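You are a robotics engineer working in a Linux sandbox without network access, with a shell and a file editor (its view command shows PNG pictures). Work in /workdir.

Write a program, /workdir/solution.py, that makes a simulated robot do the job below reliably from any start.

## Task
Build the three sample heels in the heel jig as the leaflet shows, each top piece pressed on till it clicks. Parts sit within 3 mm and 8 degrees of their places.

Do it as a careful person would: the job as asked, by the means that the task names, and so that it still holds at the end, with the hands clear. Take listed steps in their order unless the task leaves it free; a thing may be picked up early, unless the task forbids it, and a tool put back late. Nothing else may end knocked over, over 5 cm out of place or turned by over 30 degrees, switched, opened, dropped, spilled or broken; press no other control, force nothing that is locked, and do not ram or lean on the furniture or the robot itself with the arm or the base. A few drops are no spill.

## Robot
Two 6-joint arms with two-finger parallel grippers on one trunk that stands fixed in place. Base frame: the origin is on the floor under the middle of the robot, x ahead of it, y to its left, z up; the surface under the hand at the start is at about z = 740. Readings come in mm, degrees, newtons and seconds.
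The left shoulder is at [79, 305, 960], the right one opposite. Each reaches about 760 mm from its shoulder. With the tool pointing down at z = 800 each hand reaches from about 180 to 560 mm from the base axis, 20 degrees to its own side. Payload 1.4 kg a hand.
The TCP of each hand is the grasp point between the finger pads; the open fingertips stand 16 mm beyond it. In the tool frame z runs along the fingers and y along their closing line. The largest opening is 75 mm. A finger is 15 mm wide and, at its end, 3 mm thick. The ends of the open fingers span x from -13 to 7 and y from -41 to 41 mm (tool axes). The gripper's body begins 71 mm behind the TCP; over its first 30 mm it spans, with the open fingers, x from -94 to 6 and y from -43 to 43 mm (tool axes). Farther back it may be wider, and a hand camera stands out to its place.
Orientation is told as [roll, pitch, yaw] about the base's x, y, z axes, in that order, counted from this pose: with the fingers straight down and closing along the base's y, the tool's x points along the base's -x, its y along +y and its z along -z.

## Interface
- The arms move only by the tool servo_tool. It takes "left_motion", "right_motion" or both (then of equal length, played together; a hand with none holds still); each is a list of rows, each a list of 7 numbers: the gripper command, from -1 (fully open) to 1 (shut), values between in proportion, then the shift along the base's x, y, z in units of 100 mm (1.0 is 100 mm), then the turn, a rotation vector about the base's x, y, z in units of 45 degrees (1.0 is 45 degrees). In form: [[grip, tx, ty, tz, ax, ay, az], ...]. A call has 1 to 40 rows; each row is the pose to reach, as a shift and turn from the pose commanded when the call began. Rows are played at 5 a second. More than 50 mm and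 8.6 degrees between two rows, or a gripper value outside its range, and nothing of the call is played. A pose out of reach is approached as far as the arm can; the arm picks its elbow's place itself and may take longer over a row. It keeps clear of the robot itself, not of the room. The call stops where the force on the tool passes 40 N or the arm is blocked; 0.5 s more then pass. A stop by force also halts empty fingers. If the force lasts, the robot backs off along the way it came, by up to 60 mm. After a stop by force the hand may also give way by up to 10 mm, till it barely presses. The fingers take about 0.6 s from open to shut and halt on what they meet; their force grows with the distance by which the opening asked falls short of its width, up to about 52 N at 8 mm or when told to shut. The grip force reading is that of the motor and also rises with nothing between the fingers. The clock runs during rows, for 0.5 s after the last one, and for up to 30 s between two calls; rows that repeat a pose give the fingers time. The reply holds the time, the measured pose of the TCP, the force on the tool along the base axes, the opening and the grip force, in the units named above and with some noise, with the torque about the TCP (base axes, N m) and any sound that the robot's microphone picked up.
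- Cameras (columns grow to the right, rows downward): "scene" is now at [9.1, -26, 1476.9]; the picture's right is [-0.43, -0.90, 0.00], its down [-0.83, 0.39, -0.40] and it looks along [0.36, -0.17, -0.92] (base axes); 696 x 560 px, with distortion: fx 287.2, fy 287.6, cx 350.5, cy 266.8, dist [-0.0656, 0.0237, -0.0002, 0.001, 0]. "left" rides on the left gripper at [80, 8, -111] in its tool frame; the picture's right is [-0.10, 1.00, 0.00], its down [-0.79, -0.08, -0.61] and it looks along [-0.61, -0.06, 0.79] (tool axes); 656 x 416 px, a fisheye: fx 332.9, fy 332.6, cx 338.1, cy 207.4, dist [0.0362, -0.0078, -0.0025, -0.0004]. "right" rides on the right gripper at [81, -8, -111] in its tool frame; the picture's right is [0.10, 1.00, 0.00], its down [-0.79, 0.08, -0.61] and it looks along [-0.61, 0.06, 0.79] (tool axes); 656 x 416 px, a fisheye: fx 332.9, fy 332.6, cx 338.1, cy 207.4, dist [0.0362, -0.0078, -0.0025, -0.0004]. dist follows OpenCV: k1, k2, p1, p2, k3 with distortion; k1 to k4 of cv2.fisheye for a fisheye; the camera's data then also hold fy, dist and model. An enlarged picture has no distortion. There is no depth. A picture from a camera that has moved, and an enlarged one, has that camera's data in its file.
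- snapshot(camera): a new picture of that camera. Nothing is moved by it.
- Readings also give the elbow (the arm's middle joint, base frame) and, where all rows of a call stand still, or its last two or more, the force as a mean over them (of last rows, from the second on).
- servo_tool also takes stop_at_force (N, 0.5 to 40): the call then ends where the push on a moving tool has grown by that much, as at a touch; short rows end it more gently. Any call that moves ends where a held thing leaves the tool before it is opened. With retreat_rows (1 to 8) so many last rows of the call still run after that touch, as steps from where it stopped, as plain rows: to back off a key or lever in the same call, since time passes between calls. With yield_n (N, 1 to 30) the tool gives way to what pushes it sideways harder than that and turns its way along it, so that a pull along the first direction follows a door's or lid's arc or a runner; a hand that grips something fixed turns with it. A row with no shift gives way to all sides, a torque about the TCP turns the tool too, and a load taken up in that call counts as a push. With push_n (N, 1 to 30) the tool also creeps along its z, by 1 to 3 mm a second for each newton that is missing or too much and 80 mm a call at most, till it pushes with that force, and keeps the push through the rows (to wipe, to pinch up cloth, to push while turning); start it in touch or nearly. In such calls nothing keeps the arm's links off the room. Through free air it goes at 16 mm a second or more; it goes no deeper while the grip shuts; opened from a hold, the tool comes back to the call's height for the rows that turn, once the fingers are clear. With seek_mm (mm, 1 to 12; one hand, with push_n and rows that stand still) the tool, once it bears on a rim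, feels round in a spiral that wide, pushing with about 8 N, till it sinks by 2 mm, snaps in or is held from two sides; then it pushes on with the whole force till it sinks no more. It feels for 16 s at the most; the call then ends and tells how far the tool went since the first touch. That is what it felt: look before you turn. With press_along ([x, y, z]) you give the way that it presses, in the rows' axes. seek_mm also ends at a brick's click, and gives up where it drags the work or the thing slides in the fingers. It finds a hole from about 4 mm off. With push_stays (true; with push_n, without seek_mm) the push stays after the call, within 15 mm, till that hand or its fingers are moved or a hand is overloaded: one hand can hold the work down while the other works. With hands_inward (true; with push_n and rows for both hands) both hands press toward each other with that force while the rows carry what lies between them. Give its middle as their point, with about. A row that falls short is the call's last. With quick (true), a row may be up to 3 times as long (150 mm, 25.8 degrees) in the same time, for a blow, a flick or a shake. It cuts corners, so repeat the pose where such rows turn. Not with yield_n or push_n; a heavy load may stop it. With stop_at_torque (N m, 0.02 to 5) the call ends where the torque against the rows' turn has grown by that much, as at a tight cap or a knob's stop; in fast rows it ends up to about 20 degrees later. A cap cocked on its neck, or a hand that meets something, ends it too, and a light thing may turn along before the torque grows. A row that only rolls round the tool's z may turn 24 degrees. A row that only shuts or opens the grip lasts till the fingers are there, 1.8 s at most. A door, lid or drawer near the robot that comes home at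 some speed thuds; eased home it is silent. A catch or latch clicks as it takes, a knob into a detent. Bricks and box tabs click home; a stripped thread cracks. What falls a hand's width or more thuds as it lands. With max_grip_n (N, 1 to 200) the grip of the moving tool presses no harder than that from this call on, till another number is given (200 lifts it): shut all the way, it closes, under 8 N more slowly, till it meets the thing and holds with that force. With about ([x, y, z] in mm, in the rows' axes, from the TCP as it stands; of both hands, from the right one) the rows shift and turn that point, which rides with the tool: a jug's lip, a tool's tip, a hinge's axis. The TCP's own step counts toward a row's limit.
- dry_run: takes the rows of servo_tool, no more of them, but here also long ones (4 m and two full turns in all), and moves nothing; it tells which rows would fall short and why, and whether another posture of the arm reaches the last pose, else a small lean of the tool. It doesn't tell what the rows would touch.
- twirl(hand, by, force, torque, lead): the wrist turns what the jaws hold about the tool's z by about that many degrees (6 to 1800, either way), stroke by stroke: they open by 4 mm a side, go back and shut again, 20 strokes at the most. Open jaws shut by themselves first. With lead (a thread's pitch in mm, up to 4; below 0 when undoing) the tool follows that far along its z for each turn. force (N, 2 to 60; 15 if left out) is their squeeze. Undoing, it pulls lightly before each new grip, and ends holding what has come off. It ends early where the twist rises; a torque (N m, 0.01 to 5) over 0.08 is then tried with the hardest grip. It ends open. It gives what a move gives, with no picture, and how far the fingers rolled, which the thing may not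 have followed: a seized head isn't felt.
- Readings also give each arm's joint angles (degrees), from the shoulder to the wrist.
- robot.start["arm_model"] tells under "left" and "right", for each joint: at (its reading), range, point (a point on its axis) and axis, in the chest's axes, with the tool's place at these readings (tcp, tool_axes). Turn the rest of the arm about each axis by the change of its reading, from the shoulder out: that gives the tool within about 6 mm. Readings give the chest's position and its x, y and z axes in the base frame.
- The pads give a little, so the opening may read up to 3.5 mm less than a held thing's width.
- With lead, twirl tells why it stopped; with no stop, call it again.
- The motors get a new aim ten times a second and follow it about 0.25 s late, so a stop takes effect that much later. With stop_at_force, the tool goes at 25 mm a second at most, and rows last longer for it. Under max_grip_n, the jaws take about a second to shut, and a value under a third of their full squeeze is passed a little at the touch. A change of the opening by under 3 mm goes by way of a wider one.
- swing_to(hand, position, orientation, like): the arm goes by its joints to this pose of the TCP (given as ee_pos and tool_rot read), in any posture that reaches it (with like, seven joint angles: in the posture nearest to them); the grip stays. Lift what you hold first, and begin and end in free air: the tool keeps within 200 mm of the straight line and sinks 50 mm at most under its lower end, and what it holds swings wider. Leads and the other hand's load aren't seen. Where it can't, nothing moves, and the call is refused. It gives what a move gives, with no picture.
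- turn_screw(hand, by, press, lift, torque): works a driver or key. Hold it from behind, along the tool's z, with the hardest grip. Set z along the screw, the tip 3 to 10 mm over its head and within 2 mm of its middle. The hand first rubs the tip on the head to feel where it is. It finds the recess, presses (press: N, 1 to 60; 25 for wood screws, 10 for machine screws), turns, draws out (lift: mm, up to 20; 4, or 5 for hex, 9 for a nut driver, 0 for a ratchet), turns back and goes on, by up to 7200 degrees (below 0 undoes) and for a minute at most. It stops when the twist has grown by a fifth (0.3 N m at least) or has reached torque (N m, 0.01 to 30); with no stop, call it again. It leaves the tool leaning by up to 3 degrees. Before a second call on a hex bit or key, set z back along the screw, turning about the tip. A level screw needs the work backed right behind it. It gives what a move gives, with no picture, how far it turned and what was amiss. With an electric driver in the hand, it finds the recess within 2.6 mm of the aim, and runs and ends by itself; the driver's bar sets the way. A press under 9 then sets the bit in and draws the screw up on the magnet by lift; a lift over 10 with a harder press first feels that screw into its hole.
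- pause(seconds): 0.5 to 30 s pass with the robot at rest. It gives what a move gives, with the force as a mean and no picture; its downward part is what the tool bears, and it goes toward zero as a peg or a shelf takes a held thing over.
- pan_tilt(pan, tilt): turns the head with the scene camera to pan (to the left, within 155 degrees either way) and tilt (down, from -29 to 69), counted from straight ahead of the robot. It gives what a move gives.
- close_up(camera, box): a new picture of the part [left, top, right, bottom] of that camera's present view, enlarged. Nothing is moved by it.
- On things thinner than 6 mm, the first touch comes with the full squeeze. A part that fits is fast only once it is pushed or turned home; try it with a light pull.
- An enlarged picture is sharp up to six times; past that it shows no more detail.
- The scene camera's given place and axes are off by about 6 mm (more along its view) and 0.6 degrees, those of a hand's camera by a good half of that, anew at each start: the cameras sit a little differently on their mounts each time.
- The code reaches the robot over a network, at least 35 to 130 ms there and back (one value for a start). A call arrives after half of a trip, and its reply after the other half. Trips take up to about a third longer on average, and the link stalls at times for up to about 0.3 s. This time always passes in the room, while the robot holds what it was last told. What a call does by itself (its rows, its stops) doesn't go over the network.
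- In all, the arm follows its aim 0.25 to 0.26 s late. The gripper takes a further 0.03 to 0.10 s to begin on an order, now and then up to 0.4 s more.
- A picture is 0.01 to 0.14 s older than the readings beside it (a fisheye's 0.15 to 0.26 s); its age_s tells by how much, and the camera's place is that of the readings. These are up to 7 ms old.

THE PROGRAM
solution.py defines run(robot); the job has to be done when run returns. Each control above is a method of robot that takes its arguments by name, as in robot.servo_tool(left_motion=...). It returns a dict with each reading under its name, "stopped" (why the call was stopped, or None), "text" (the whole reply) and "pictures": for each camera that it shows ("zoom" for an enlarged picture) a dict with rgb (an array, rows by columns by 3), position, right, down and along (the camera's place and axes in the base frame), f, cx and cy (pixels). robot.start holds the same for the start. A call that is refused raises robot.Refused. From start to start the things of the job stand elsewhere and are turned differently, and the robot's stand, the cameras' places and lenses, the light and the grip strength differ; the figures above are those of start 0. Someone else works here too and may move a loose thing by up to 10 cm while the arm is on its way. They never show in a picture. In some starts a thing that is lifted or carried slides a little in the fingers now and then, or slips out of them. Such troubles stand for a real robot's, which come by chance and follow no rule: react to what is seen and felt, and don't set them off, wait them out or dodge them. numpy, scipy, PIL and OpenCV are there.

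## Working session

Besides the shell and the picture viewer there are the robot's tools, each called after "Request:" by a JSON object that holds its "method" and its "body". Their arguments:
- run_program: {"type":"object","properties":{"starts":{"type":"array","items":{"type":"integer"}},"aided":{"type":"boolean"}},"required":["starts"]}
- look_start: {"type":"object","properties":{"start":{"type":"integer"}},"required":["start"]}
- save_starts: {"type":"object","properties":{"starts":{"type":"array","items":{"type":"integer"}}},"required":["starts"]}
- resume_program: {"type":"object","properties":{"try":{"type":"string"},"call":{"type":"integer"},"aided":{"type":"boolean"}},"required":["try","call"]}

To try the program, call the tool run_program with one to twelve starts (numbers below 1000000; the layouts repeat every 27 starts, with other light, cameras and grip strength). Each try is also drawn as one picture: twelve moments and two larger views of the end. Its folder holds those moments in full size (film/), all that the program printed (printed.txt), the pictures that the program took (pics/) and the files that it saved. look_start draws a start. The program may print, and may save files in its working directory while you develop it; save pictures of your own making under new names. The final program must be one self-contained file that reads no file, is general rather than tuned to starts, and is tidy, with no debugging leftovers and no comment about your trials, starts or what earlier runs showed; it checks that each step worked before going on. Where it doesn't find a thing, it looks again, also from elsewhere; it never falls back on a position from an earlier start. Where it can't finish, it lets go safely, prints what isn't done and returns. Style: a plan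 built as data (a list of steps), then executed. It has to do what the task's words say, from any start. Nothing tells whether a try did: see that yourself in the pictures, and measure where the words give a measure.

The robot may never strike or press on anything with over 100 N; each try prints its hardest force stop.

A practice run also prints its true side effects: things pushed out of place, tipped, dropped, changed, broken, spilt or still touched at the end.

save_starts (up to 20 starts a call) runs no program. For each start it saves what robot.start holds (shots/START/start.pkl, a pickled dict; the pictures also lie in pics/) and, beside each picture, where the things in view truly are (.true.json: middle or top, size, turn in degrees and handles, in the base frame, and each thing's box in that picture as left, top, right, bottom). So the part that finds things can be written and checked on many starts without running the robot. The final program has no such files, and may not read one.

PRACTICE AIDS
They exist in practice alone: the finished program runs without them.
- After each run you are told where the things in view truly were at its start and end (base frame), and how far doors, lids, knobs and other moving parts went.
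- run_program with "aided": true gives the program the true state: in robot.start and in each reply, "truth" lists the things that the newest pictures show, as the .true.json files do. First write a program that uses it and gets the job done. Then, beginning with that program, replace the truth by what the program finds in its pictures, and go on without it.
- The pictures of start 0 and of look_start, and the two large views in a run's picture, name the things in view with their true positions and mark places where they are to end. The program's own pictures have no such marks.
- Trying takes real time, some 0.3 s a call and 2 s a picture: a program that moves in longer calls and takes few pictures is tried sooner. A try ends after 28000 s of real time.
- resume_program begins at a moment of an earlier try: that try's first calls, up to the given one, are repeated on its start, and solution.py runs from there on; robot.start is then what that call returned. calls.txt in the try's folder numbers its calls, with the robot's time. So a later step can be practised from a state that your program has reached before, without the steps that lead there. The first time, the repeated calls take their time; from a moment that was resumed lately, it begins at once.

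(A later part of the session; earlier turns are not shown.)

```bash
cd /workdir/dev; cat src/10_base.py src/15_dev.py src/20_models.py
```

```text
"""Builds the three sample heels in the heel jig, as the leaflet shows.

The head camera finds the jig and the parts. The hand cameras then steer every grasp and every
insertion: a model of the edges in view is fitted to each picture, which tells where the hand truly
is. A part that cannot go into the jig in one grasp is first put down, turned, on a free spot.

Lengths are in mm and angles in degrees. A pose is a 4 x 4 matrix.
"""
from collections import namedtuple
from contextlib import suppress
from dataclasses import dataclass
from functools import cache
from itertools import product

import cv2
import numpy as np
from scipy.spatial import ConvexHull
from scipy.spatial.transform import Rotation
import os, pickle, time  #dev
np.set_printoptions(precision=2, suppress=True, linewidth=200)  #dev

TABLE = 740.0
PLATE = TABLE + 6.0
SIDES = ('left', 'right')


class Trouble(Exception):
    """A step did not work; it may be tried again."""


# ---------------------------------------------------------------------------------------- poses

def pose(shift=(0, 0, 0), turn=(0, 0, 0)):
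    """The pose with this shift and this rotation vector."""
    matrix = np.eye(4)
    matrix[:3, :3] = cv2.Rodrigues(np.radians(np.array(turn, float)))[0]
    matrix[:3, 3] = shift
    return matrix


def lying(x, y, yaw, z=0.0):
    return pose((x, y, z), (0, 0, yaw))


def raised(matrix, height):
    return pose((0, 0, height)) @ matrix


def inverse(matrix):
    return np.linalg.inv(matrix)


def moved(matrix, points):
    return np.asarray(points) @ matrix[:3, :3].T + matrix[:3, 3]


def turn_of(matrix):
    return np.degrees(Rotation.from_matrix(matrix[:3, :3]).as_rotvec())


def yaw_of(matrix):
    return np.degrees(np.arctan2(matrix[1, 0], matrix[0, 0]))


def length(vectors):
    return np.linalg.norm(vectors, axis=-1)


def unit(vectors):
    return vectors / (length(vectors)[..., None] + 1e-12)


FINGERS_DOWN = np.diag([-1.0, 1.0, -1.0, 1.0])


def hand_pose(position, yaw, lean):
    """A hand with its closing line level and its fingers leaning forward from straight down."""
    return pose(position, (0, 0, yaw)) @ pose(turn=(0, -lean, 0)) @ FINGERS_DOWN


# ----------------------------------------------------------------------------------- kinematics

ARM_FOOT = {'left': np.array([60.0, 300.0, 960.0]), 'right': np.array([60.0, -300.0, 960.0])}
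SHOULDER, UPPER_ARM, FOREARM, WRIST = 20.0, 264.0, 252.2, 74.0
FLANGE_TO_TCP = np.array([44.0, 0.0, 166.3])
JOINTS_LOW = np.array([-125.0, -80.0, 16.0, -74.0, -88.0, -118.0])
JOINTS_HIGH = np.array([125.0, 115.0, 160.0, 101.8, 88.0, 118.0])


def joints_for(side, hands):
    """The six joint angles for each hand pose; out of reach, the elbow's angle is zero."""
    axes = hands[..., :3, :3]
    wrist = hands[..., :3, 3] - axes @ FLANGE_TO_TCP - ARM_FOOT[side]
    azimuth = np.arctan2(wrist[..., 1], wrist[..., 0])
    outward = np.stack([np.cos(azimuth), np.sin(azimuth), 0 * azimuth], -1)
    across = np.cross([0, 0, 1.0], outward)
    sideways = (axes[..., 2] * across).sum(-1)
    link = unit(axes[..., 2] - sideways[..., None] * across)
    knuckle = wrist - WRIST * link
    out, up = (knuckle * outward).sum(-1) - SHOULDER, knuckle[..., 2]
    span = np.hypot(out, up)
    first = np.arccos(np.clip((UPPER_ARM**2 + span**2 - FOREARM**2) / (2 * UPPER_ARM * span), -1, 1))
    second = np.arccos(np.clip((FOREARM**2 + span**2 - UPPER_ARM**2) / (2 * FOREARM * span), -1, 1))
    rise = np.arctan2(up, out)
    dip = np.arctan2(link[..., 2], (link * outward).sum(-1))
    hinge = np.cross(link, across)
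    spin = np.arctan2((axes[..., 1] * hinge).sum(-1), -(axes[..., 0] * hinge).sum(-1))
    return np.degrees(np.stack([azimuth, np.pi / 2 - rise - first, first + second, rise - second - dip,
                                np.arcsin(np.clip(sideways, -1, 1)), spin], -1))


def hand_at(side, joints):
    chain = pose(ARM_FOOT[side], (0, 0, joints[0])) @ pose((SHOULDER, 0, 0), (0, joints[1], 0))
    chain = chain @ pose((0, 0, UPPER_ARM), (0, joints[2], 0)) @ pose((0, 0, FOREARM), (0, joints[3], 0))
    chain = chain @ pose((0, 0, WRIST), (-joints[4], 0, 0)) @ pose(turn=(0, 0, joints[5]))
    return chain @ pose(FLANGE_TO_TCP)


def joint_room(joints):
    """How far the joint nearest to its limit is from it."""
    return np.minimum(joints - JOINTS_LOW, JOINTS_HIGH - joints).min(-1)
#dev{
DEV = {'n': 0, 'tag': '', 'draw': True, 'log': [], 'dir': '.'}
def dev_draw(picture, sketch, found):
    if not DEV['draw']: return
    if not hasattr(picture, 'dev'):
        DEV['n'] += 1; picture.dev = np.ascontiguousarray(picture.image[:, :, ::-1].clip(0, 255).astype(np.uint8)); picture.dev_n = DEV['n']; picture.dev_k = 0
    im = picture.dev
    if sketch is not None:
        for u, h in zip(sketch.pixels + sketch.rates @ (found.values - sketch.values), sketch.hits):
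            cv2.circle(im, tuple((u * 16).round().astype(int).tolist()), 18, (0, 255, 0) if h else (0, 0, 255), -1, cv2.LINE_AA, 4)
    cv2.putText(im, '%s q%.2f m%.2f' % (DEV['tag'], found.quality, found.merit), (5, 40 + 20 * picture.dev_k), 0, .55, (0, 255, 255), 1); picture.dev_k += 1
    cv2.imwrite('%s/fit%03d.jpg' % (DEV['dir'], picture.dev_n), im)
def dev_dump(picture, tag, form, *rest):
    with open(DEV['dir'] + '/dump.pkl', 'ab') as f: pickle.dump((picture.index, DEV['n'], tag, form.name, *rest), f)
def tilt_of(matrix):
    return np.degrees(np.arccos(np.clip(matrix[2, 2], -1, 1)))
def note(*a):
    line = ' '.join('%.2f' % x if isinstance(x, float) else str(x) for x in a)
    with open(DEV['dir'] + '/notes.txt', 'a') as f: f.write('[%d] %s\n' % (DEV['n'], line))
#dev}
# --------------------------------------------------------------------------------------- shapes

Edges = namedtuple('Edges', 'points tangents weights printed')


def edges_of(points, tangents, weights=1.0, printed=False):
    """Points on edges. A printed edge is dark on its left, seen from above."""
    count = len(points)
    return Edges(np.array(points, float), unit(np.broadcast_to(tangents, (count, 3)).astype(float)),
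                 np.broadcast_to(weights, count), np.full(count, printed))


def joined(pieces):
    return Edges(*(np.concatenate(column) for column in zip(*pieces)))


def stroke(start, end, spacing=2.0, weights=1.0, printed=False):
    start, end = np.array(start, float), np.array(end, float)
    count = max(2, int(length(end - start) / spacing))
    shares = (np.arange(count)[:, None] + 0.5) / count
    return edges_of(start + shares * (end - start), end - start, weights, printed)


def arc(centre, radius, angles, weights=1.0):
    cos, sin = np.cos(np.radians(angles)), np.sin(np.radians(angles))
    return edges_of(centre + radius * np.c_[cos, sin, 0 * cos], np.c_[-sin, cos, 0 * cos], weights)


def solid(points):
    """The faces of the convex body round these points, as rows of outward normal and offset."""
    return np.unique(ConvexHull(points).equations.round(4), axis=0)


def column(outline, bottom, top):
    return np.vstack([outline + (0, 0, bottom), outline + (0, 0, top)])


def behind(faces, eye, points, margin):
    """Which points the convex body, grown by the margin, hides from the eye."""
    start = faces[:, :3] @ eye + faces[:, 3] - margin
    end = points @ faces[:, :3].T + faces[:, 3] - margin
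    crossing = start / (start - end + 1e-12)
    enters = np.where(start > 0, crossing, 0).max(1)
    leaves = np.where(end > 0, crossing, 1).min(1)
    return ~((start > 0) & (end > 0)).any(1) & (enters < leaves)


PIN_PLACES, PIN_RADIUS, PIN_CHAMFER, HOLE_RADIUS = (-9.0, 9.0), 3.0, 1.25, 3.5


class Form:
    """A heel part. Its origin is at the bottom, midway between the pins; x points to the round end."""

    def __init__(self, name, colour, size, height, pins=0.0, holes=False):
        self.name, self.colour, self.height, self.pins, self.holes = name, colour, height, pins, holes
        self.top = max(height, pins)
        self.radius = 28.0 - 1.805 * size
        self.back = 24.0 - 0.72 * size
        self.hub = 8.0 - 0.615 * size
        self.bevel = 1.1 if pins else 0.12
        narrow, start = self.radius - 1.5, 3.0 - self.back
        flank = narrow + 1.5 * 3.0 / (self.back + self.hub)
        self.rim = joined([arc((self.hub, 0, 0), self.radius, np.linspace(-90, 90, 37)),
                           stroke((self.hub, self.radius, 0), (start, flank, 0)),
                           stroke((-self.back, narrow - 3, 0), (-self.back, 3 - narrow, 0)),
                           stroke((start, -flank, 0), (self.hub, -self.radius, 0))])
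        corners = [(-self.back + inset, side * (narrow - 1.5 + inset), 0) for side in (-1, 1) for inset in (0, 1.5)]
        self.outline = np.vstack([self.rim.points[:37:3], corners])
        self.corners = column(self.outline, 0, height)
        self.faces = solid(self.outline[:, :2])
        self.solids = [(solid(self.corners), -0.3 - 0.6 * self.bevel)]
        for x in PIN_PLACES if pins else ():
            ring = arc((x, 0, 0), PIN_RADIUS, np.arange(0, 360, 30)).points
            self.solids.append((solid(column(ring, height, pins - PIN_CHAMFER)), -0.3))

    def distance(self, points):
        """How far the points, seen from above, lie outside the outline."""
        return (points[..., :2] @ self.faces[:, :2].T + self.faces[:, 2]).max(-1)

    def rib(self, x, eye):
        """The foot of a top piece's rib, where it shows dark. From afar, ribs are clearer than the outline."""
        slant = (eye[0] - x) / max(eye[2] - self.height, 1)
        side = np.copysign(1, slant)
        return stroke((x + 1.25 * side, -9 * side, self.height), (x + 1.25 * side, 9 * side, self.height), 4.0,
                      0.7 * (0.4 < abs(slant) < 2.5), True)

    def edges(self, eye):
        points, tangents = self.rim.points, self.rim.tangents
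        outward = np.cross(tangents, (0, 0, 1))
        ahead = ((eye - points) * outward).sum(1)
        sight = unit(np.c_[ahead, np.full(len(ahead), eye[2] - self.height)])
        facing = sight[:, 0] > 0.15
        normal = np.where(ahead[:, None] > 0, np.sqrt(0.5), sight[:, ::-1] * (1, -1))
        rounding = self.bevel * (normal - 1)
        upper = points + outward * rounding[:, :1] + np.outer(self.height + rounding[:, 1], (0, 0, 1))
        upper_weights = np.where(ahead < 0, 1.0, facing * (0.2 if self.pins else 0.6))
        pieces = [edges_of(upper, tangents, upper_weights), edges_of(points, tangents, 1.0 * facing)]
        if not self.pins and not self.holes and 160 < length(eye) < 350:
            pieces += [self.rib(x, eye) for x in np.arange(-16, self.hub + self.radius - 6, 5)]
        for x in PIN_PLACES:
            if self.holes:
                pieces.append(arc((x, 0, self.height), HOLE_RADIUS, np.arange(0, 360, 24)))
            elif self.pins:
                towards = np.degrees(np.arctan2(eye[1], eye[0] - x))
                for foot in arc((x, 0, 0), PIN_RADIUS, towards + np.array([-90, 90])).points:
                    pieces.append(stroke(foot + (0, 0, self.height + 1), foot + (0, 0, self.pins - 2)))
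                pieces.append(arc((x, 0, self.height), PIN_RADIUS, towards + np.linspace(-60, 60, 5)))
                pieces.append(arc((x, 0, self.pins), PIN_RADIUS - PIN_CHAMFER, towards + np.array([150, 180, 210])))
        return joined(pieces)


POCKETS = {'LOW': (2.2, 85.0), 'MEDIUM': (2.2, 0.0), 'HIGH': (2.2, -85.0)}
POCKET_FLOOR, RIM, LAYER = 1.6, 4.8, 8.0
# The straight edges of the letters of LOW, MEDIUM and HIGH on the jig: from x, y to x, y.
LETTERING = np.array([
    (-35.3, 104.47, -46.0, 104.47), (-44.0, 102.3, -35.5, 102.3), (-46.62, 103.9, -46.62, 96.4),
    (-44.79, 96.5, -44.79, 101.7), (-35.4, 81.32, -46.0, 78.58), (-43.5, 77.26, -35.5, 79.02),
    (-35.4, 74.89, -43.5, 76.68), (-45.9, 75.52, -38.2, 73.73), (-38.2, 73.2, -45.9, 71.38),
    (-42.9, 70.23, -35.5, 71.91), (-35.6, 67.88, -43.4, 69.57), (-46.0, 68.29, -35.4, 65.52),
    (-37.5, 22.6, -43.8, 22.6), (-43.7, 21.35, -39.4, 21.35), (-39.4, 16.01, -43.7, 16.01),
    (-43.8, 14.74, -37.4, 14.74), (-37.4, 13.05, -43.8, 13.05), (-36.78, 7.7, -36.78, 12.4),
    (-44.47, 12.5, -44.47, 7.4), (-39.96, 8.2, -39.96, 10.9), (-37.96, 11.0, -37.96, 7.8),
    (-41.14, 10.8, -41.14, 7.9), (-43.3, 7.5, -43.3, 10.7), (-37.4, 5.21, -43.8, 5.21),
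    (-42.8, 3.76, -38.8, 3.76), (-44.47, 4.6, -44.47, 2.2), (-36.78, 1.6, -36.78, 4.5),
    (-37.6, -2.98, -43.7, -2.98), (-43.6, -4.43, -37.7, -4.43), (-37.5, -6.26, -41.3, -6.26),
    (-42.0, -7.7, -37.6, -7.7), (-37.6, -11.52, -41.4, -11.52), (-41.7, -12.98, -37.5, -12.98),
    (-37.5, -14.53, -43.8, -14.53), (-43.7, -15.77, -39.1, -15.77), (-39.3, -21.11, -43.7, -21.11),
    (-43.8, -22.37, -37.4, -22.37), (-35.4, -64.73, -46.0, -64.73), (-46.0, -67.06, -42.1, -67.06),
    (-38.7, -67.06, -35.5, -67.06), (-41.48, -67.8, -41.48, -71.5), (-39.61, -71.8, -39.61, -68.0),
    (-35.5, -72.48, -39.0, -72.48), (-42.4, -72.48, -46.0, -72.48), (-46.1, -74.76, -35.5, -74.76),
    (-35.5, -77.27, -46.1, -77.27), (-45.9, -79.62, -35.3, -79.62), (-40.44, -92.6, -40.44, -88.8),
    (-44.2, -93.24, -41.1, -93.24), (-35.4, -95.68, -46.0, -95.68), (-46.0, -98.04, -42.4, -98.04),
    (-39.0, -98.04, -35.4, -98.04), (-39.61, -102.6, -39.61, -98.8), (-41.48, -98.9, -41.48, -102.8),
    (-35.4, -103.43, -38.8, -103.43), (-42.1, -103.43, -45.9, -103.43), (-46.1, -105.75, -35.4, -105.75)])


class JigForm:
    """The jig. Its origin is the middle of the plate's top; x points the way the round ends do."""
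    half = np.array([52.4, 144.7])
    height, pins = 5.0, 0.0
    outline = np.array([(1, 1, 0), (1, -1, 0), (-1, -1, 0), (-1, 1, 0)]) * (*half, 0)
    corners = column(outline, TABLE - PLATE, 0)
    solids = [(solid(list(product((x - 28, x + 39), (y - 32, y + 32), (0, RIM)))), 0.0) for x, y in POCKETS.values()]

    def distance(self, points):
        return (np.abs(points[..., :2]) - self.half).max(-1)

    def edges(self, eye):
        x, y = self.half
        pieces = [stroke((a, b, 0), (c, d, 0), 1.5, 0.7, True) for a, b, c, d in LETTERING]
        pieces.append(stroke((x, 3 - y, 0), (x, y - 3, 0), 3.0))
        pieces += [stroke((x - 3, side * y, 0), (3 - x, side * y, 0), 3.0)
                   for side in (-1, 1) if side * eye[1] < y - 10]
        return joined(pieces)


class Fingers:
    """The fingers at one opening, in the tool frame."""
    # Each slice: its z, its least and greatest x, and the finger's thickness there.
    slices = [(16, -6.7, 4.0, 3.0), (2.1, -20.0, 4.3, 5.3), (-14, -34.5, 4.7, 8.0), (-60, -76.0, 6.0, 30.0)]

    def __init__(self, gap):
        self.gap = gap
        self.rings = np.array([[[(x, side * (gap / 2 + y), z) for x in (low, high) for y in (0, thick)]
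                                for z, low, high, thick in self.slices] for side in (-1, 1)])
        self.solids = []

    def screen(self):
        """The same fingers as something that hides what lies behind them."""
        self.solids = [(solid(finger[first:last].reshape(-1, 3)), 1.5)
                       for finger in self.rings for first, last in ((0, 3), (2, 4))]
        return self

    def edges(self, eye):
        pieces = []
        for side in (-1, 1):
            line = np.array([(4, 0, 16), (-6.7, 0, 16), (-20, 0.14, 2.1), (-43.5, 1.7, -24),
                             (4, 2.97, 16), (4.68, 8.0, -14)])
            line = (line + (0, self.gap / 2, 0)) * (1, side, 1)
            for a, b in ((0, 1), (1, 2), (2, 3), (4, 5)):
                trim = 0.12 * (line[b] - line[a])
                pieces.append(stroke(line[a] + trim, line[b] - trim, 1.5))
        return joined(pieces)


JIG = JigForm()
```

```bash
cd /workdir/dev; cat src/30_vision.py src/35_leaflet.py src/50_bench.py
```

```text
# ------------------------------------------------------------------------------------- pictures

WIDEST_SHIFT, FEWEST_POINTS, SEED_SPACING = 90, 25, 16.0


def sample(image, pixels):
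    pixels = np.clip(pixels, -1e4, 1e4).astype(np.float32)
    return cv2.remap(image, pixels[..., 0], pixels[..., 1], cv2.INTER_LINEAR, borderMode=cv2.BORDER_REPLICATE)


class Picture:
    def __init__(self, data):
        self.image = cv2.GaussianBlur(data['rgb'].astype(np.float32), (0, 0), 0.7)
        self.size = np.array(self.image.shape[1::-1])
        left, _, right = np.linalg.svd(np.column_stack([data['right'], data['down'], data['along']]))
        self.pose = pose(data['position'])
        self.pose[:3, :3] = left @ right
        self.focal = np.array([data['f'], data.get('fy', data['f'])])
        self.centre = np.array([data['cx'], data['cy']])
        self.lens, self.bend = data.get('model'), data.get('dist')
        self.edge_maps = None
        self.index = DEV['zooms'] = DEV.get('zooms', 0) + (not self.lens)  #dev

    def pixels(self, points):
        """Where points, given in the camera's frame, show."""
        flat = points[..., :2] / np.maximum(points[..., 2:], 1e-3)
        radius = length(flat)[..., None] + 1e-9
        if self.lens == 'fisheye':
            angle = np.arctan(radius)
            flat = flat * angle / radius * (1 + sum(k * angle**(2 * n + 2) for n, k in enumerate(self.bend)))
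        elif self.lens:
            flat = flat * (1 + self.bend[0] * radius**2 + self.bend[1] * radius**4)
        return flat * self.focal + self.centre

    def shows(self, pixels):
        return ((pixels > 4) & (pixels < self.size - 5)).all(-1)

    def box(self, points, margin):
        """The part of this picture that holds these points of the camera's frame."""
        pixels = self.pixels(points)
        low = np.clip(pixels.min(0) - margin, 0, self.size - 80)
        high = np.clip(pixels.max(0) + margin, low + 80, self.size)
        return [int(value) for value in (*low, *high)]

    def likely_shifts(self, pixels, normals, reach):
        """The shifts, up to reach pixels, that put many of these points on edges, each with its votes."""
        if self.edge_maps is None:
            half = cv2.pyrDown(self.image)
            slopes = [cv2.Sobel(half, -1, 1 - axis, axis) / 8 for axis in (0, 1)]
            across = [length(np.cos(angle) * slopes[0] + np.sin(angle) * slopes[1])
                      for angle in np.arange(12) * np.pi / 12]
            clear = [np.maximum(across[n] - 2 * across[n - 6], 0).astype(np.float32) for n in range(12)]
            soft = [cv2.GaussianBlur(cv2.dilate(m / (m + 3), np.ones((3, 3))), (0, 0), 1.2) for m in clear]
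            self.edge_maps = [np.pad(edge_map, WIDEST_SHIFT // 2) for edge_map in soft]
        reach = int(reach / 2)
        span = 2 * reach + 1
        votes = np.zeros((span, span), np.float32)
        bins = np.round(np.arctan2(normals[:, 1], normals[:, 0]) * 12 / np.pi).astype(int) % 12
        for (u, v), index in zip(np.round(pixels / 2).astype(int) + WIDEST_SHIFT // 2 - reach, bins):
            votes += self.edge_maps[index][v:v + span, u:u + span]
        rows, columns = np.nonzero((votes == cv2.dilate(votes, np.ones((7, 7)))) & (votes >= 0.7 * votes.max()))
        return [(votes[row, column], 2.0 * (np.array([column, row]) - reach)) for row, column in zip(rows, columns)]

    def nearest_edges(self, pixels, normals, printed, scale):
        """How far along each normal the likeliest edge lies, and how strong it is."""
        steps = np.arange(-int(3 * scale) - 2, int(3 * scale) + 3.0)
        line = pixels[:, None] + steps[:, None] * normals[:, None]
        sideways = normals[:, None, ::-1] * (-1.5, 1.5)
        profile = sum(sample(self.image, line + k * sideways) for k in (-1, 0, 1)) / 3
        change = (profile[:, 2:] - profile[:, :-2]) / 2
        slope = np.where(printed[:, None], np.maximum(-change.sum(2), 0) / np.sqrt(3), length(change))
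        before, here, after = slope[:, :-2], slope[:, 1:-1], slope[:, 2:]
        peak = (here > before) & (here >= after) & (here > 1.5)
        offsets = steps[2:-2] + peak * 0.5 * (before - after) / np.minimum(before - 2 * here + after, -1e-6)
        best = np.arange(len(pixels)), (peak * np.sqrt(here) * np.exp(-0.5 * (offsets / scale)**2)).argmax(1)
        return offsets[best], (peak * here)[best]


# Quality is the share of the model's points that lie on edges; in the merit, faint edges count for less.
Fit = namedtuple('Fit', 'values quality merit', defaults=(0.0, 0.0))


class Sketch:
    """The visible edges of some bodies in a picture, and how they move with a few unknowns.

    bodies(values) lists forms with their poses in the camera's frame; screens only hide things.
    """

    def __init__(self, picture, bodies, values, screens):
        listed = bodies(values)
        nudged = [bodies(values + step) for step in 1e-3 * np.eye(len(values))]
        pieces, rates = [], []
        for index, (form, place) in enumerate(listed):
            edges = form.edges(inverse(place)[:3, 3])
            points = moved(place, edges.points)
            pieces.append(edges._replace(points=points, tangents=edges.tangents @ place[:3, :3].T))
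            rates.append(np.stack([1e3 * (moved(other[index][1], edges.points) - points) for other in nudged], -1))
        edges = joined(pieces)
        seen = (edges.weights > 0) & (edges.points[:, 2] > 20) & picture.shows(picture.pixels(edges.points))
        for form, place in [*listed, *screens]:
            back = inverse(place)
            for faces, margin in form.solids:
                seen[seen] = ~behind(faces, back[:3, 3], moved(back, edges.points[seen]), margin)
        points, tangents, self.weights, self.printed = (part[seen] for part in edges)
        self.pixels = picture.pixels(points)
        lens = np.stack([100 * (picture.pixels(points + step) - self.pixels) for step in 0.01 * np.eye(3)], -1)
        self.normals = unit(np.einsum('nij,nj->ni', lens, tangents))[:, ::-1] * (1, -1)
        self.rates = lens @ np.concatenate(rates)[seen]
        self.across = np.einsum('ni,nij->nj', self.normals, self.rates)
        self.values = values

    def shifted(self, shift, spread):
        """The likeliest values that shift the whole sketch by so many pixels."""
        rates = self.rates.reshape(-1, len(spread))
        scale = 4.0 * len(self.pixels)
        wanted = np.tile(shift, len(self.pixels))
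        return self.values + np.linalg.solve(rates.T @ rates / scale + np.diag(spread**-2), rates.T @ wanted / scale)

    def settle(self, picture, spread, scales):
        values = self.values
        for scale in scales:
            pixels = self.pixels + self.rates @ (values - self.values)
            offsets, strength = picture.nearest_edges(pixels, self.normals, self.printed, scale)
            wanted = offsets + self.across @ (values - self.values)
            trust = self.weights**2 * strength / (strength + 4) / (0.8 * scale)**2
            for _ in range(3):
                misses = wanted - self.across @ (values - self.values)
                weighted = self.across.T * trust / (1 + (2 * misses / scale)**2)
                values = values + np.linalg.solve(weighted @ self.across + np.diag(spread**-2),
                                                  weighted @ misses - values / spread**2)
        hits = (np.abs(misses) < 1.2) & (strength > 0)
        self.hits = hits  #dev
        return Fit(values, *np.average([hits, hits * strength / (strength + 4)], 1, self.weights))


def fit(picture, bodies, spread, screens=()):
    """Finds the unknowns, each about zero with its spread, that lay the bodies' edges on the picture's.

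    The first two unknowns are shifts; where they are very unsure, a grid of them is searched.
    """
    spread = np.array(spread, float)
    local = np.r_[np.minimum(spread[:2], SEED_SPACING / 4), spread[2:]]
    seeds = int(np.round((3 * spread[0]) / SEED_SPACING)) if spread[0] > local[0] else 0
    guesses = []
    for seed in np.ndindex(2 * seeds + 1, 2 * seeds + 1):
        sketch = Sketch(picture, bodies, np.r_[SEED_SPACING * (np.array(seed) - seeds), 0 * spread[2:]], screens)
        if len(sketch.pixels) >= FEWEST_POINTS:
            reach = min(8 + 3 * length(sketch.rates.mean(0) * local).max(), WIDEST_SHIFT)
            shifts = picture.likely_shifts(sketch.pixels, sketch.normals, reach)
            guesses += [(votes, sketch, shift) for votes, shift in shifts]
            guesses += [(np.inf, sketch, np.zeros(2))] if not seeds else []
    best = Fit(0 * spread)
    kept = None  #dev
    for _, sketch, shift in sorted(guesses, key=lambda guess: -guess[0])[:14]:
        found = Fit(sketch.shifted(shift, local))
        for scales in ((5, 4, 3), (3, 2, 1.5), (1.5, 1.2)):
            sketch = Sketch(picture, bodies, found.values, screens)
            if len(sketch.pixels) < FEWEST_POINTS:
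                break
            found = sketch.settle(picture, spread, scales)
        else:
            best = max(best, found, key=lambda candidate: candidate.merit)
            kept = sketch if best is found else kept  #dev
        if best.quality > 0.95:
            break
    dev_draw(picture, kept, best)  #dev
    return best


def fit_turned(picture, bodies, spread, screens):
    """Like fit, for unknowns whose fourth to sixth are turns; where it fits poorly, a grid of those is searched."""
    plain = best = fit(picture, bodies, spread, screens)
    for turn in sorted(product((0, -3, 3), repeat=3), key=length)[1:]:
        if plain.quality < 0.7 and best.quality < 0.93:
            seed = np.pad(turn, (3, len(spread) - 6))
            found = fit(picture, lambda x: bodies(x + seed), spread, screens)
            best = max(best, found._replace(values=found.values + seed), key=lambda candidate: candidate.quality)
    if best is not plain: note('!! TURNED', plain.quality, best.quality)  #dev
    return best if best.quality > 0.8 else plain


# The tones of the parts' tops, less the table's: log red / green, log blue / green, log brightness.
TONES = {'table': (0, 0, 0), 'orange': (0.64, -0.74, -0.08), 'tan': (0.31, -0.46, 0.28),
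         'brown': (0.47, -0.36, -0.46), 'cream': (0.20, -0.29, 0.47), 'red': (0.89, -0.21, -0.39),
         'grey': (0.13, -0.12, 0.02), 'black': (0.15, -0.13, -0.64)}
Sighting = namedtuple('Sighting', 'score pose')


class TopView:
    """A part of a picture redrawn as seen from above, one cell a millimetre, sorted by colour."""
    level = TABLE + 8

    def __init__(self, picture, low, high, screens=()):
        self.low, self.eye = np.array(low, float), picture.pose[:3, 3]
        x, y = np.meshgrid(np.arange(low[0], high[0]), np.arange(low[1], high[1]), indexing='ij')
        pixels = picture.pixels(moved(inverse(picture.pose), np.dstack([x, y, np.full(x.shape, self.level)])))
        self.seen = picture.shows(pixels)
        for points in screens:
            self.seen &= ~self.shadow(points, self.low, x.shape)
        logs = np.log(cv2.GaussianBlur(sample(picture.image, pixels), (0, 0), 0.8) + 6)
        tones = np.dstack([logs[..., 0] - logs[..., 1], logs[..., 2] - logs[..., 1], logs.mean(2)])
        blue = np.where(self.seen, 2 * tones[..., 1] - tones[..., 0], -9)
        bluest = np.percentile(blue[self.seen], 85) if self.seen.any() else -9
        overall = np.median(tones[np.abs(blue - bluest) < 0.12], axis=0)
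        plain = (self.seen & (length((tones - overall) / (0.07, 0.07, 0.6)) < 1)).astype(np.float32)[..., None]
        nearby = cv2.blur(plain, (91, 91))[..., None] + 0.02
        tones -= (cv2.blur(tones * plain, (91, 91)) + 0.02 * overall) / nearby
        misfits = np.stack([length((tones - tone) / (0.07, 0.07, 0.5 if name == 'table' else 0.22))
                            for name, tone in TONES.items()])
        self.colours = np.where(self.seen & (misfits.min(0) < 3.5), misfits.argmin(0), -1)
        self.table = self.colours == 0

    def shadow(self, points, low, shape):
        """The cells that the convex body round these points covers."""
        drop = (self.eye[2] - self.level) / np.maximum(self.eye[2] - points[:, 2:], 5)
        cells = (self.eye + (points - self.eye) * drop)[:, :2] - low
        hull = cv2.convexHull(np.round(16 * cells[:, ::-1]).astype(np.int32))
        return cv2.fillConvexPoly(np.zeros(shape, np.uint8), hull, 1, shift=4) > 0

    def evidence(self, colour):
        """Plus one where this colour shows and minus one on bare table."""
        return (self.colours == list(TONES).index(colour)).astype(np.float32) - self.table

    def spots(self, colour):
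        """The middles of the patches of this colour that are about as big as a part."""
        filled = cv2.GaussianBlur(np.maximum(self.evidence(colour), 0), (0, 0), 12)
        score = filled - cv2.GaussianBlur(1 - self.table.astype(np.float32), (0, 0), 50)
        peaks = (score == cv2.dilate(score, np.ones((41, 41)))) & (score > 0.05) & (filled > 0.35)
        return self.low + np.argwhere(peaks)

    def match(self, evidence, corners, spot, yaws, slack):
        """Where near the spot, and at which yaw, the body's shadow best covers the evidence."""
        half = int(length(corners[:, :2]).max()) + 22
        cell = np.round(spot - self.low).astype(int)
        window = np.pad(evidence, half + slack)[cell[0]:, cell[1]:][:2 * (half + slack), :2 * (half + slack)]
        spot, best = self.low + cell, Sighting(-1.0, None)
        for yaw in yaws:
            inside = self.shadow(moved(lying(*spot, yaw), corners), spot - half, (2 * half, 2 * half))
            ring = (cv2.dilate(inside.astype(np.uint8), np.ones((15, 15))) > 0) & ~inside
            pattern = (inside.astype(np.float32) - ring) / (inside.sum() + ring.sum())
            _, score, _, (dy, dx) = cv2.minMaxLoc(cv2.matchTemplate(window, pattern.astype(np.float32), cv2.TM_CCORR))
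            if score > best.score:
                best = Sighting(score, lying(*(spot + (dx, dy) - slack), yaw))
        return best

    def sightings(self, form):
        """The places where this form may lie, the likeliest first."""
        evidence, corners = self.evidence(form.colour), form.corners + (0, 0, TABLE)
        found = [self.match(evidence, corners, spot, range(-180, 180, 8), 14) for spot in self.spots(form.colour)]
        return sorted((Sighting(score, raised(place, TABLE)) for score, place in found if score > 0.4),
                      key=lambda sighting: -sighting.score)


def nudged(place, values):
    """A lying thing's pose, shifted along its own x and y and turned."""
    return place @ lying(*values[:3])


def refined(picture, form, place):
    """The pose of a lying thing as its edges in a picture of the head camera give it, and how well."""
    camera = inverse(picture.pose)
    found = fit(picture, lambda x: [(form, camera @ nudged(place, x) @ pose((0, 0, x[3]), (*x[4:], 0)))],
                (4, 4, 6, 2, 0.5, 0.5))
    return Sighting(found.quality, nudged(place, found.values))
# -------------------------------------------------------------------------------------- leaflet

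LOW_SEAT = Form('low heel seat', 'black', 0, 14.05, pins=36.0)
MEDIUM_SEAT = Form('medium heel seat', 'grey', 0, 14.05, pins=44.0)
HIGH_SEAT = Form('high heel seat', 'orange', 0, 14.05, pins=52.0)
LARGE = Form('large lift', 'tan', 1, 7.7, holes=True)
MIDDLING = Form('middling lift', 'brown', 2, 7.7, holes=True)
SMALL = Form('small lift', 'cream', 3, 7.7, holes=True)
TINY = Form('tiny lift', 'red', 4, 7.7, holes=True)
BLACK_TOP = Form('black top piece', 'black', 3, 8.85)
GREY_TOP = Form('grey top piece', 'grey', 4, 8.85)
ORANGE_TOP = Form('orange top piece', 'orange', 5, 8.85)

Step = namedtuple('Step', 'action form pocket')
BUILDING = [
    Step('seat', LOW_SEAT, 'LOW'), Step('seat', MEDIUM_SEAT, 'MEDIUM'), Step('seat', HIGH_SEAT, 'HIGH'),
    Step('thread', LARGE, 'LOW'), Step('thread', LARGE, 'MEDIUM'), Step('thread', LARGE, 'HIGH'),
    Step('thread', MIDDLING, 'LOW'), Step('thread', MIDDLING, 'MEDIUM'), Step('thread', MIDDLING, 'HIGH'),
    Step('thread', SMALL, 'MEDIUM'), Step('thread', SMALL, 'HIGH'),
    Step('thread', TINY, 'HIGH'),
    Step('cap', BLACK_TOP, 'LOW'), Step('cap', GREY_TOP, 'MEDIUM'), Step('cap', ORANGE_TOP, 'HIGH'),
]
# First of all, parts that the heels would shut in are fetched out from behind the jig.
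PLAN = [Step('fetch', None, None)] + BUILDING


def layer(number):
    """The pose of the first, second or a later part on a seat, in the seat's frame."""
    return pose((0, 0, LOW_SEAT.height + LAYER * (number - 1)))


def pocket_of(form):
    return next(step.pocket for step in BUILDING if step.form is form)
# ---------------------------------------------------------------------------------------- bench

AREA_LOW, AREA_HIGH = np.array([120, -730]), np.array([900, 730])
TILES = [((x0, y0), (x1, y1)) for x0, x1 in ((140, 490), (410, 830))
         for y0, y1 in ((-710, -180), (-265, 265), (180, 710))]
# The robot's own mounting plate (its front, half width and top) and the radius of its shoulders.
STAND_FRONT, STAND_HALF, STAND_TOP, SHOULDER_RADIUS = 164.0, 440.0, 848.0, 64.0


@dataclass(eq=False)
class Part:
    """A part and its pose: in the base frame when loose, in the tool's when held, else in the jig's."""
    form: Form
    pose: np.ndarray
    doubt: float = 1.0


def rectangle(low, high, z):
    return np.array([(x, y, z) for x in (low[0], high[0]) for y in (low[1], high[1])], float)


class Bench:
    """What is known of the table: the jig, its stacks, the loose parts and the room between them."""

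    def __init__(self):
        self.jig, self.loose = None, []
        self.stacks = {pocket: [] for pocket in POCKETS}
        self.bare = self.far_from_fixtures = np.full(AREA_HIGH - AREA_LOW, 999.0)

    def built(self, but=None):
        return [Part(part.form, self.jig @ part.pose)
                for pocket, stack in self.stacks.items() if pocket != but for part in stack]

    def around(self, *gone):
        """All that stands on the table but these parts."""
        return [Part(JIG, self.jig), *self.built(), *(part for part in self.loose if part not in gone)]

    def finished(self):
        """The parts as they will stand in the end."""
        future = Bench()
        future.jig = self.jig
        for _, form, pocket in BUILDING:
            future.stacks[pocket].append(Part(form, future.place_for(pocket)))
        return future.built()

    def missing(self):
        """The forms whose whereabouts are not known."""
        forms = [step.form for step in BUILDING]
        for part in self.built() + self.loose:
            forms.remove(part.form)
        return forms

    def place_for(self, pocket):
        """Where the next part of this pocket goes, in the jig's frame."""
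        stack = self.stacks[pocket]
        return stack[0].pose @ layer(len(stack)) if stack else lying(*POCKETS[pocket], 0, POCKET_FLOOR)

    def behind_jig(self, points):
        local = moved(inverse(self.jig), points)
        return (local[..., 0] > 0) & (local[..., 0] < 175) & (np.abs(local[..., 1]) < 160)

    def shadows(self):
        """Convex bodies round the jig and what stands in it."""
        bodies = [moved(self.jig, JIG.corners * (1.04, 1.02, 1))]
        return bodies + [moved(part.pose, column(1.1 * part.form.outline, 0, part.form.top)) for part in self.built()]

    def find_jig(self, overview, zoom):
        """Tries the likeliest of the jig-sized patches that have bare table all round."""
        view = TopView(overview, AREA_LOW, AREA_HIGH)
        covered = (~view.table).astype(np.float32)
        inner, outer = (cv2.blur(covered, size, borderType=cv2.BORDER_REPLICATE) for size in ((250, 90), (340, 160)))
        score = cv2.blur(inner - outer, (9, 9))
        for _ in range(3):
            cell = np.unravel_index(score.argmax(), score.shape)
            cv2.ellipse(score, (int(cell[1]), int(cell[0])), (130, 50), 0, 0, 360, -1, cv2.FILLED)
            spot = AREA_LOW + cell
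            _, rough = view.match(covered - view.table, JIG.corners + (0, 0, PLATE), spot, range(-30, 31, 2), 40)
            picture = zoom(rectangle(spot - (100, 190), spot + (100, 190), PLATE))
            quality, jig = refined(picture, JIG, raised(rough, PLATE))
            note('jig', jig[:2, 3], yaw_of(jig), quality)  #dev
            if quality > 0.55:
                self.jig = jig
                self.map_table(view)
                return

    def map_table(self, view):
        """Notes how far each point is inside the table's edge, and how far from the leaflet and the bin."""
        _, labels, stats, _ = cv2.connectedComponentsWithStats(view.table.astype(np.uint8), connectivity=4)
        cells = cv2.findNonZero((labels == 1 + stats[1:, cv2.CC_STAT_AREA].argmax()).astype(np.uint8))
        top = cv2.fillConvexPoly(np.zeros(labels.shape, np.uint8), cv2.convexHull(cells), 1)
        others = top & ~view.table & ~view.shadow(self.shadows()[0], AREA_LOW, labels.shape)
        others[:int(self.jig[0, 3] - AREA_LOW[0])] = 0
        fixtures = cv2.morphologyEx(others, cv2.MORPH_OPEN, np.ones((45, 95), np.uint8))
        self.far_from_fixtures = cv2.distanceTransform(1 - fixtures, cv2.DIST_L2, 5)
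        self.bare = cv2.distanceTransform(top & ~fixtures, cv2.DIST_L2, 5)

    def find_parts(self, pictures, doubt):
        """Adds to the loose parts the missing ones, each where it shows best."""
        seen = []
        for picture, (low, high) in pictures:
            view = TopView(picture, np.subtract(low, 30), np.add(high, 30), self.shadows())
            for form in dict.fromkeys(self.missing()):
                for score, place in view.sightings(form):
                    if self.lookup(self.bare, place[:3, 3]) > 10:
                        quality, place = refined(picture, form, place)
                        seen.append((score * quality, Part(form, place, doubt)))
        for score, part in sorted(seen, key=lambda entry: -entry[0]):
            apart = all(length((part.pose - other.pose)[:2, 3]) > 28 + 2 * doubt for other in self.loose)
            if score > 0.38 and apart and part.form in self.missing():
                self.loose.append(part)
                note('part', part.form.name, part.pose[:2, 3], yaw_of(part.pose), score)  #dev

    @staticmethod
    def lookup(table, points):
        cells = np.clip(points[..., :2] - AREA_LOW, 0, np.subtract(table.shape, 1)).astype(int)
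        return table[cells[..., 0], cells[..., 1]]

    @staticmethod
    def from_stand(points):
        return np.maximum(points[..., 0] - STAND_FRONT, np.abs(points[..., 1]) - STAND_HALF)

    def from_fixtures(self, points):
        """How far the points are from the bin and from the leaflet, which leans back."""
        lean = 0.4 * np.maximum(points[..., 2:] - TABLE - 60, 0)
        return self.lookup(self.far_from_fixtures, points - lean * (1, 0, 0))

    def clearance(self, points, radii, things):
        """The least room between these balls and the things, the jig, the fixtures and the robot."""
        heights = points[..., 2]
        shoulders = np.hypot(points[..., 0] - ARM_FOOT['left'][0], np.abs(points[..., 1]) - ARM_FOOT['left'][1])
        robot = np.minimum(np.maximum(self.from_stand(points), heights - STAND_TOP), shoulders - SHOULDER_RADIUS)
        room = [radii + np.minimum(0.1 * (robot - radii), 1) + np.maximum(0.7 * (robot - radii - 15), 0) + 0.5,
                np.where(radii > 0, heights - TABLE, 99), self.from_fixtures(points) - 8]
        for thing in things:
            local = moved(inverse(thing.pose), points)
            room.append(np.maximum(thing.form.distance(local), local[..., 2] - thing.form.height))
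            if thing.form.pins:
                beside = length(np.maximum(np.abs(local[..., :2]) - (PIN_PLACES[1], 0), 0)) - PIN_RADIUS
                room.append(np.maximum(beside, local[..., 2] - thing.form.pins))
        return (np.min(room, 0) - radii).min(-1)

    def floor(self, points, radii):
        """The height that a travelling hand keeps above, at each of these points."""
        over_stand = self.from_stand(points) - radii < 20
        if self.jig is None:
            return np.where(over_stand, STAND_TOP + 35, TABLE + 110)
        tallest_loose = TABLE + max([part.form.top for part in self.loose], default=10)
        tallest_built = max([part.pose[2, 3] + part.form.top for part in self.built()], default=PLATE + JIG.height)
        over_jig = JIG.distance(moved(inverse(self.jig), points)) - radii < 30
        level = np.where(over_jig, max(tallest_built, tallest_loose), tallest_loose) + 24
        return np.where(over_stand, STAND_TOP + 35, level)
```

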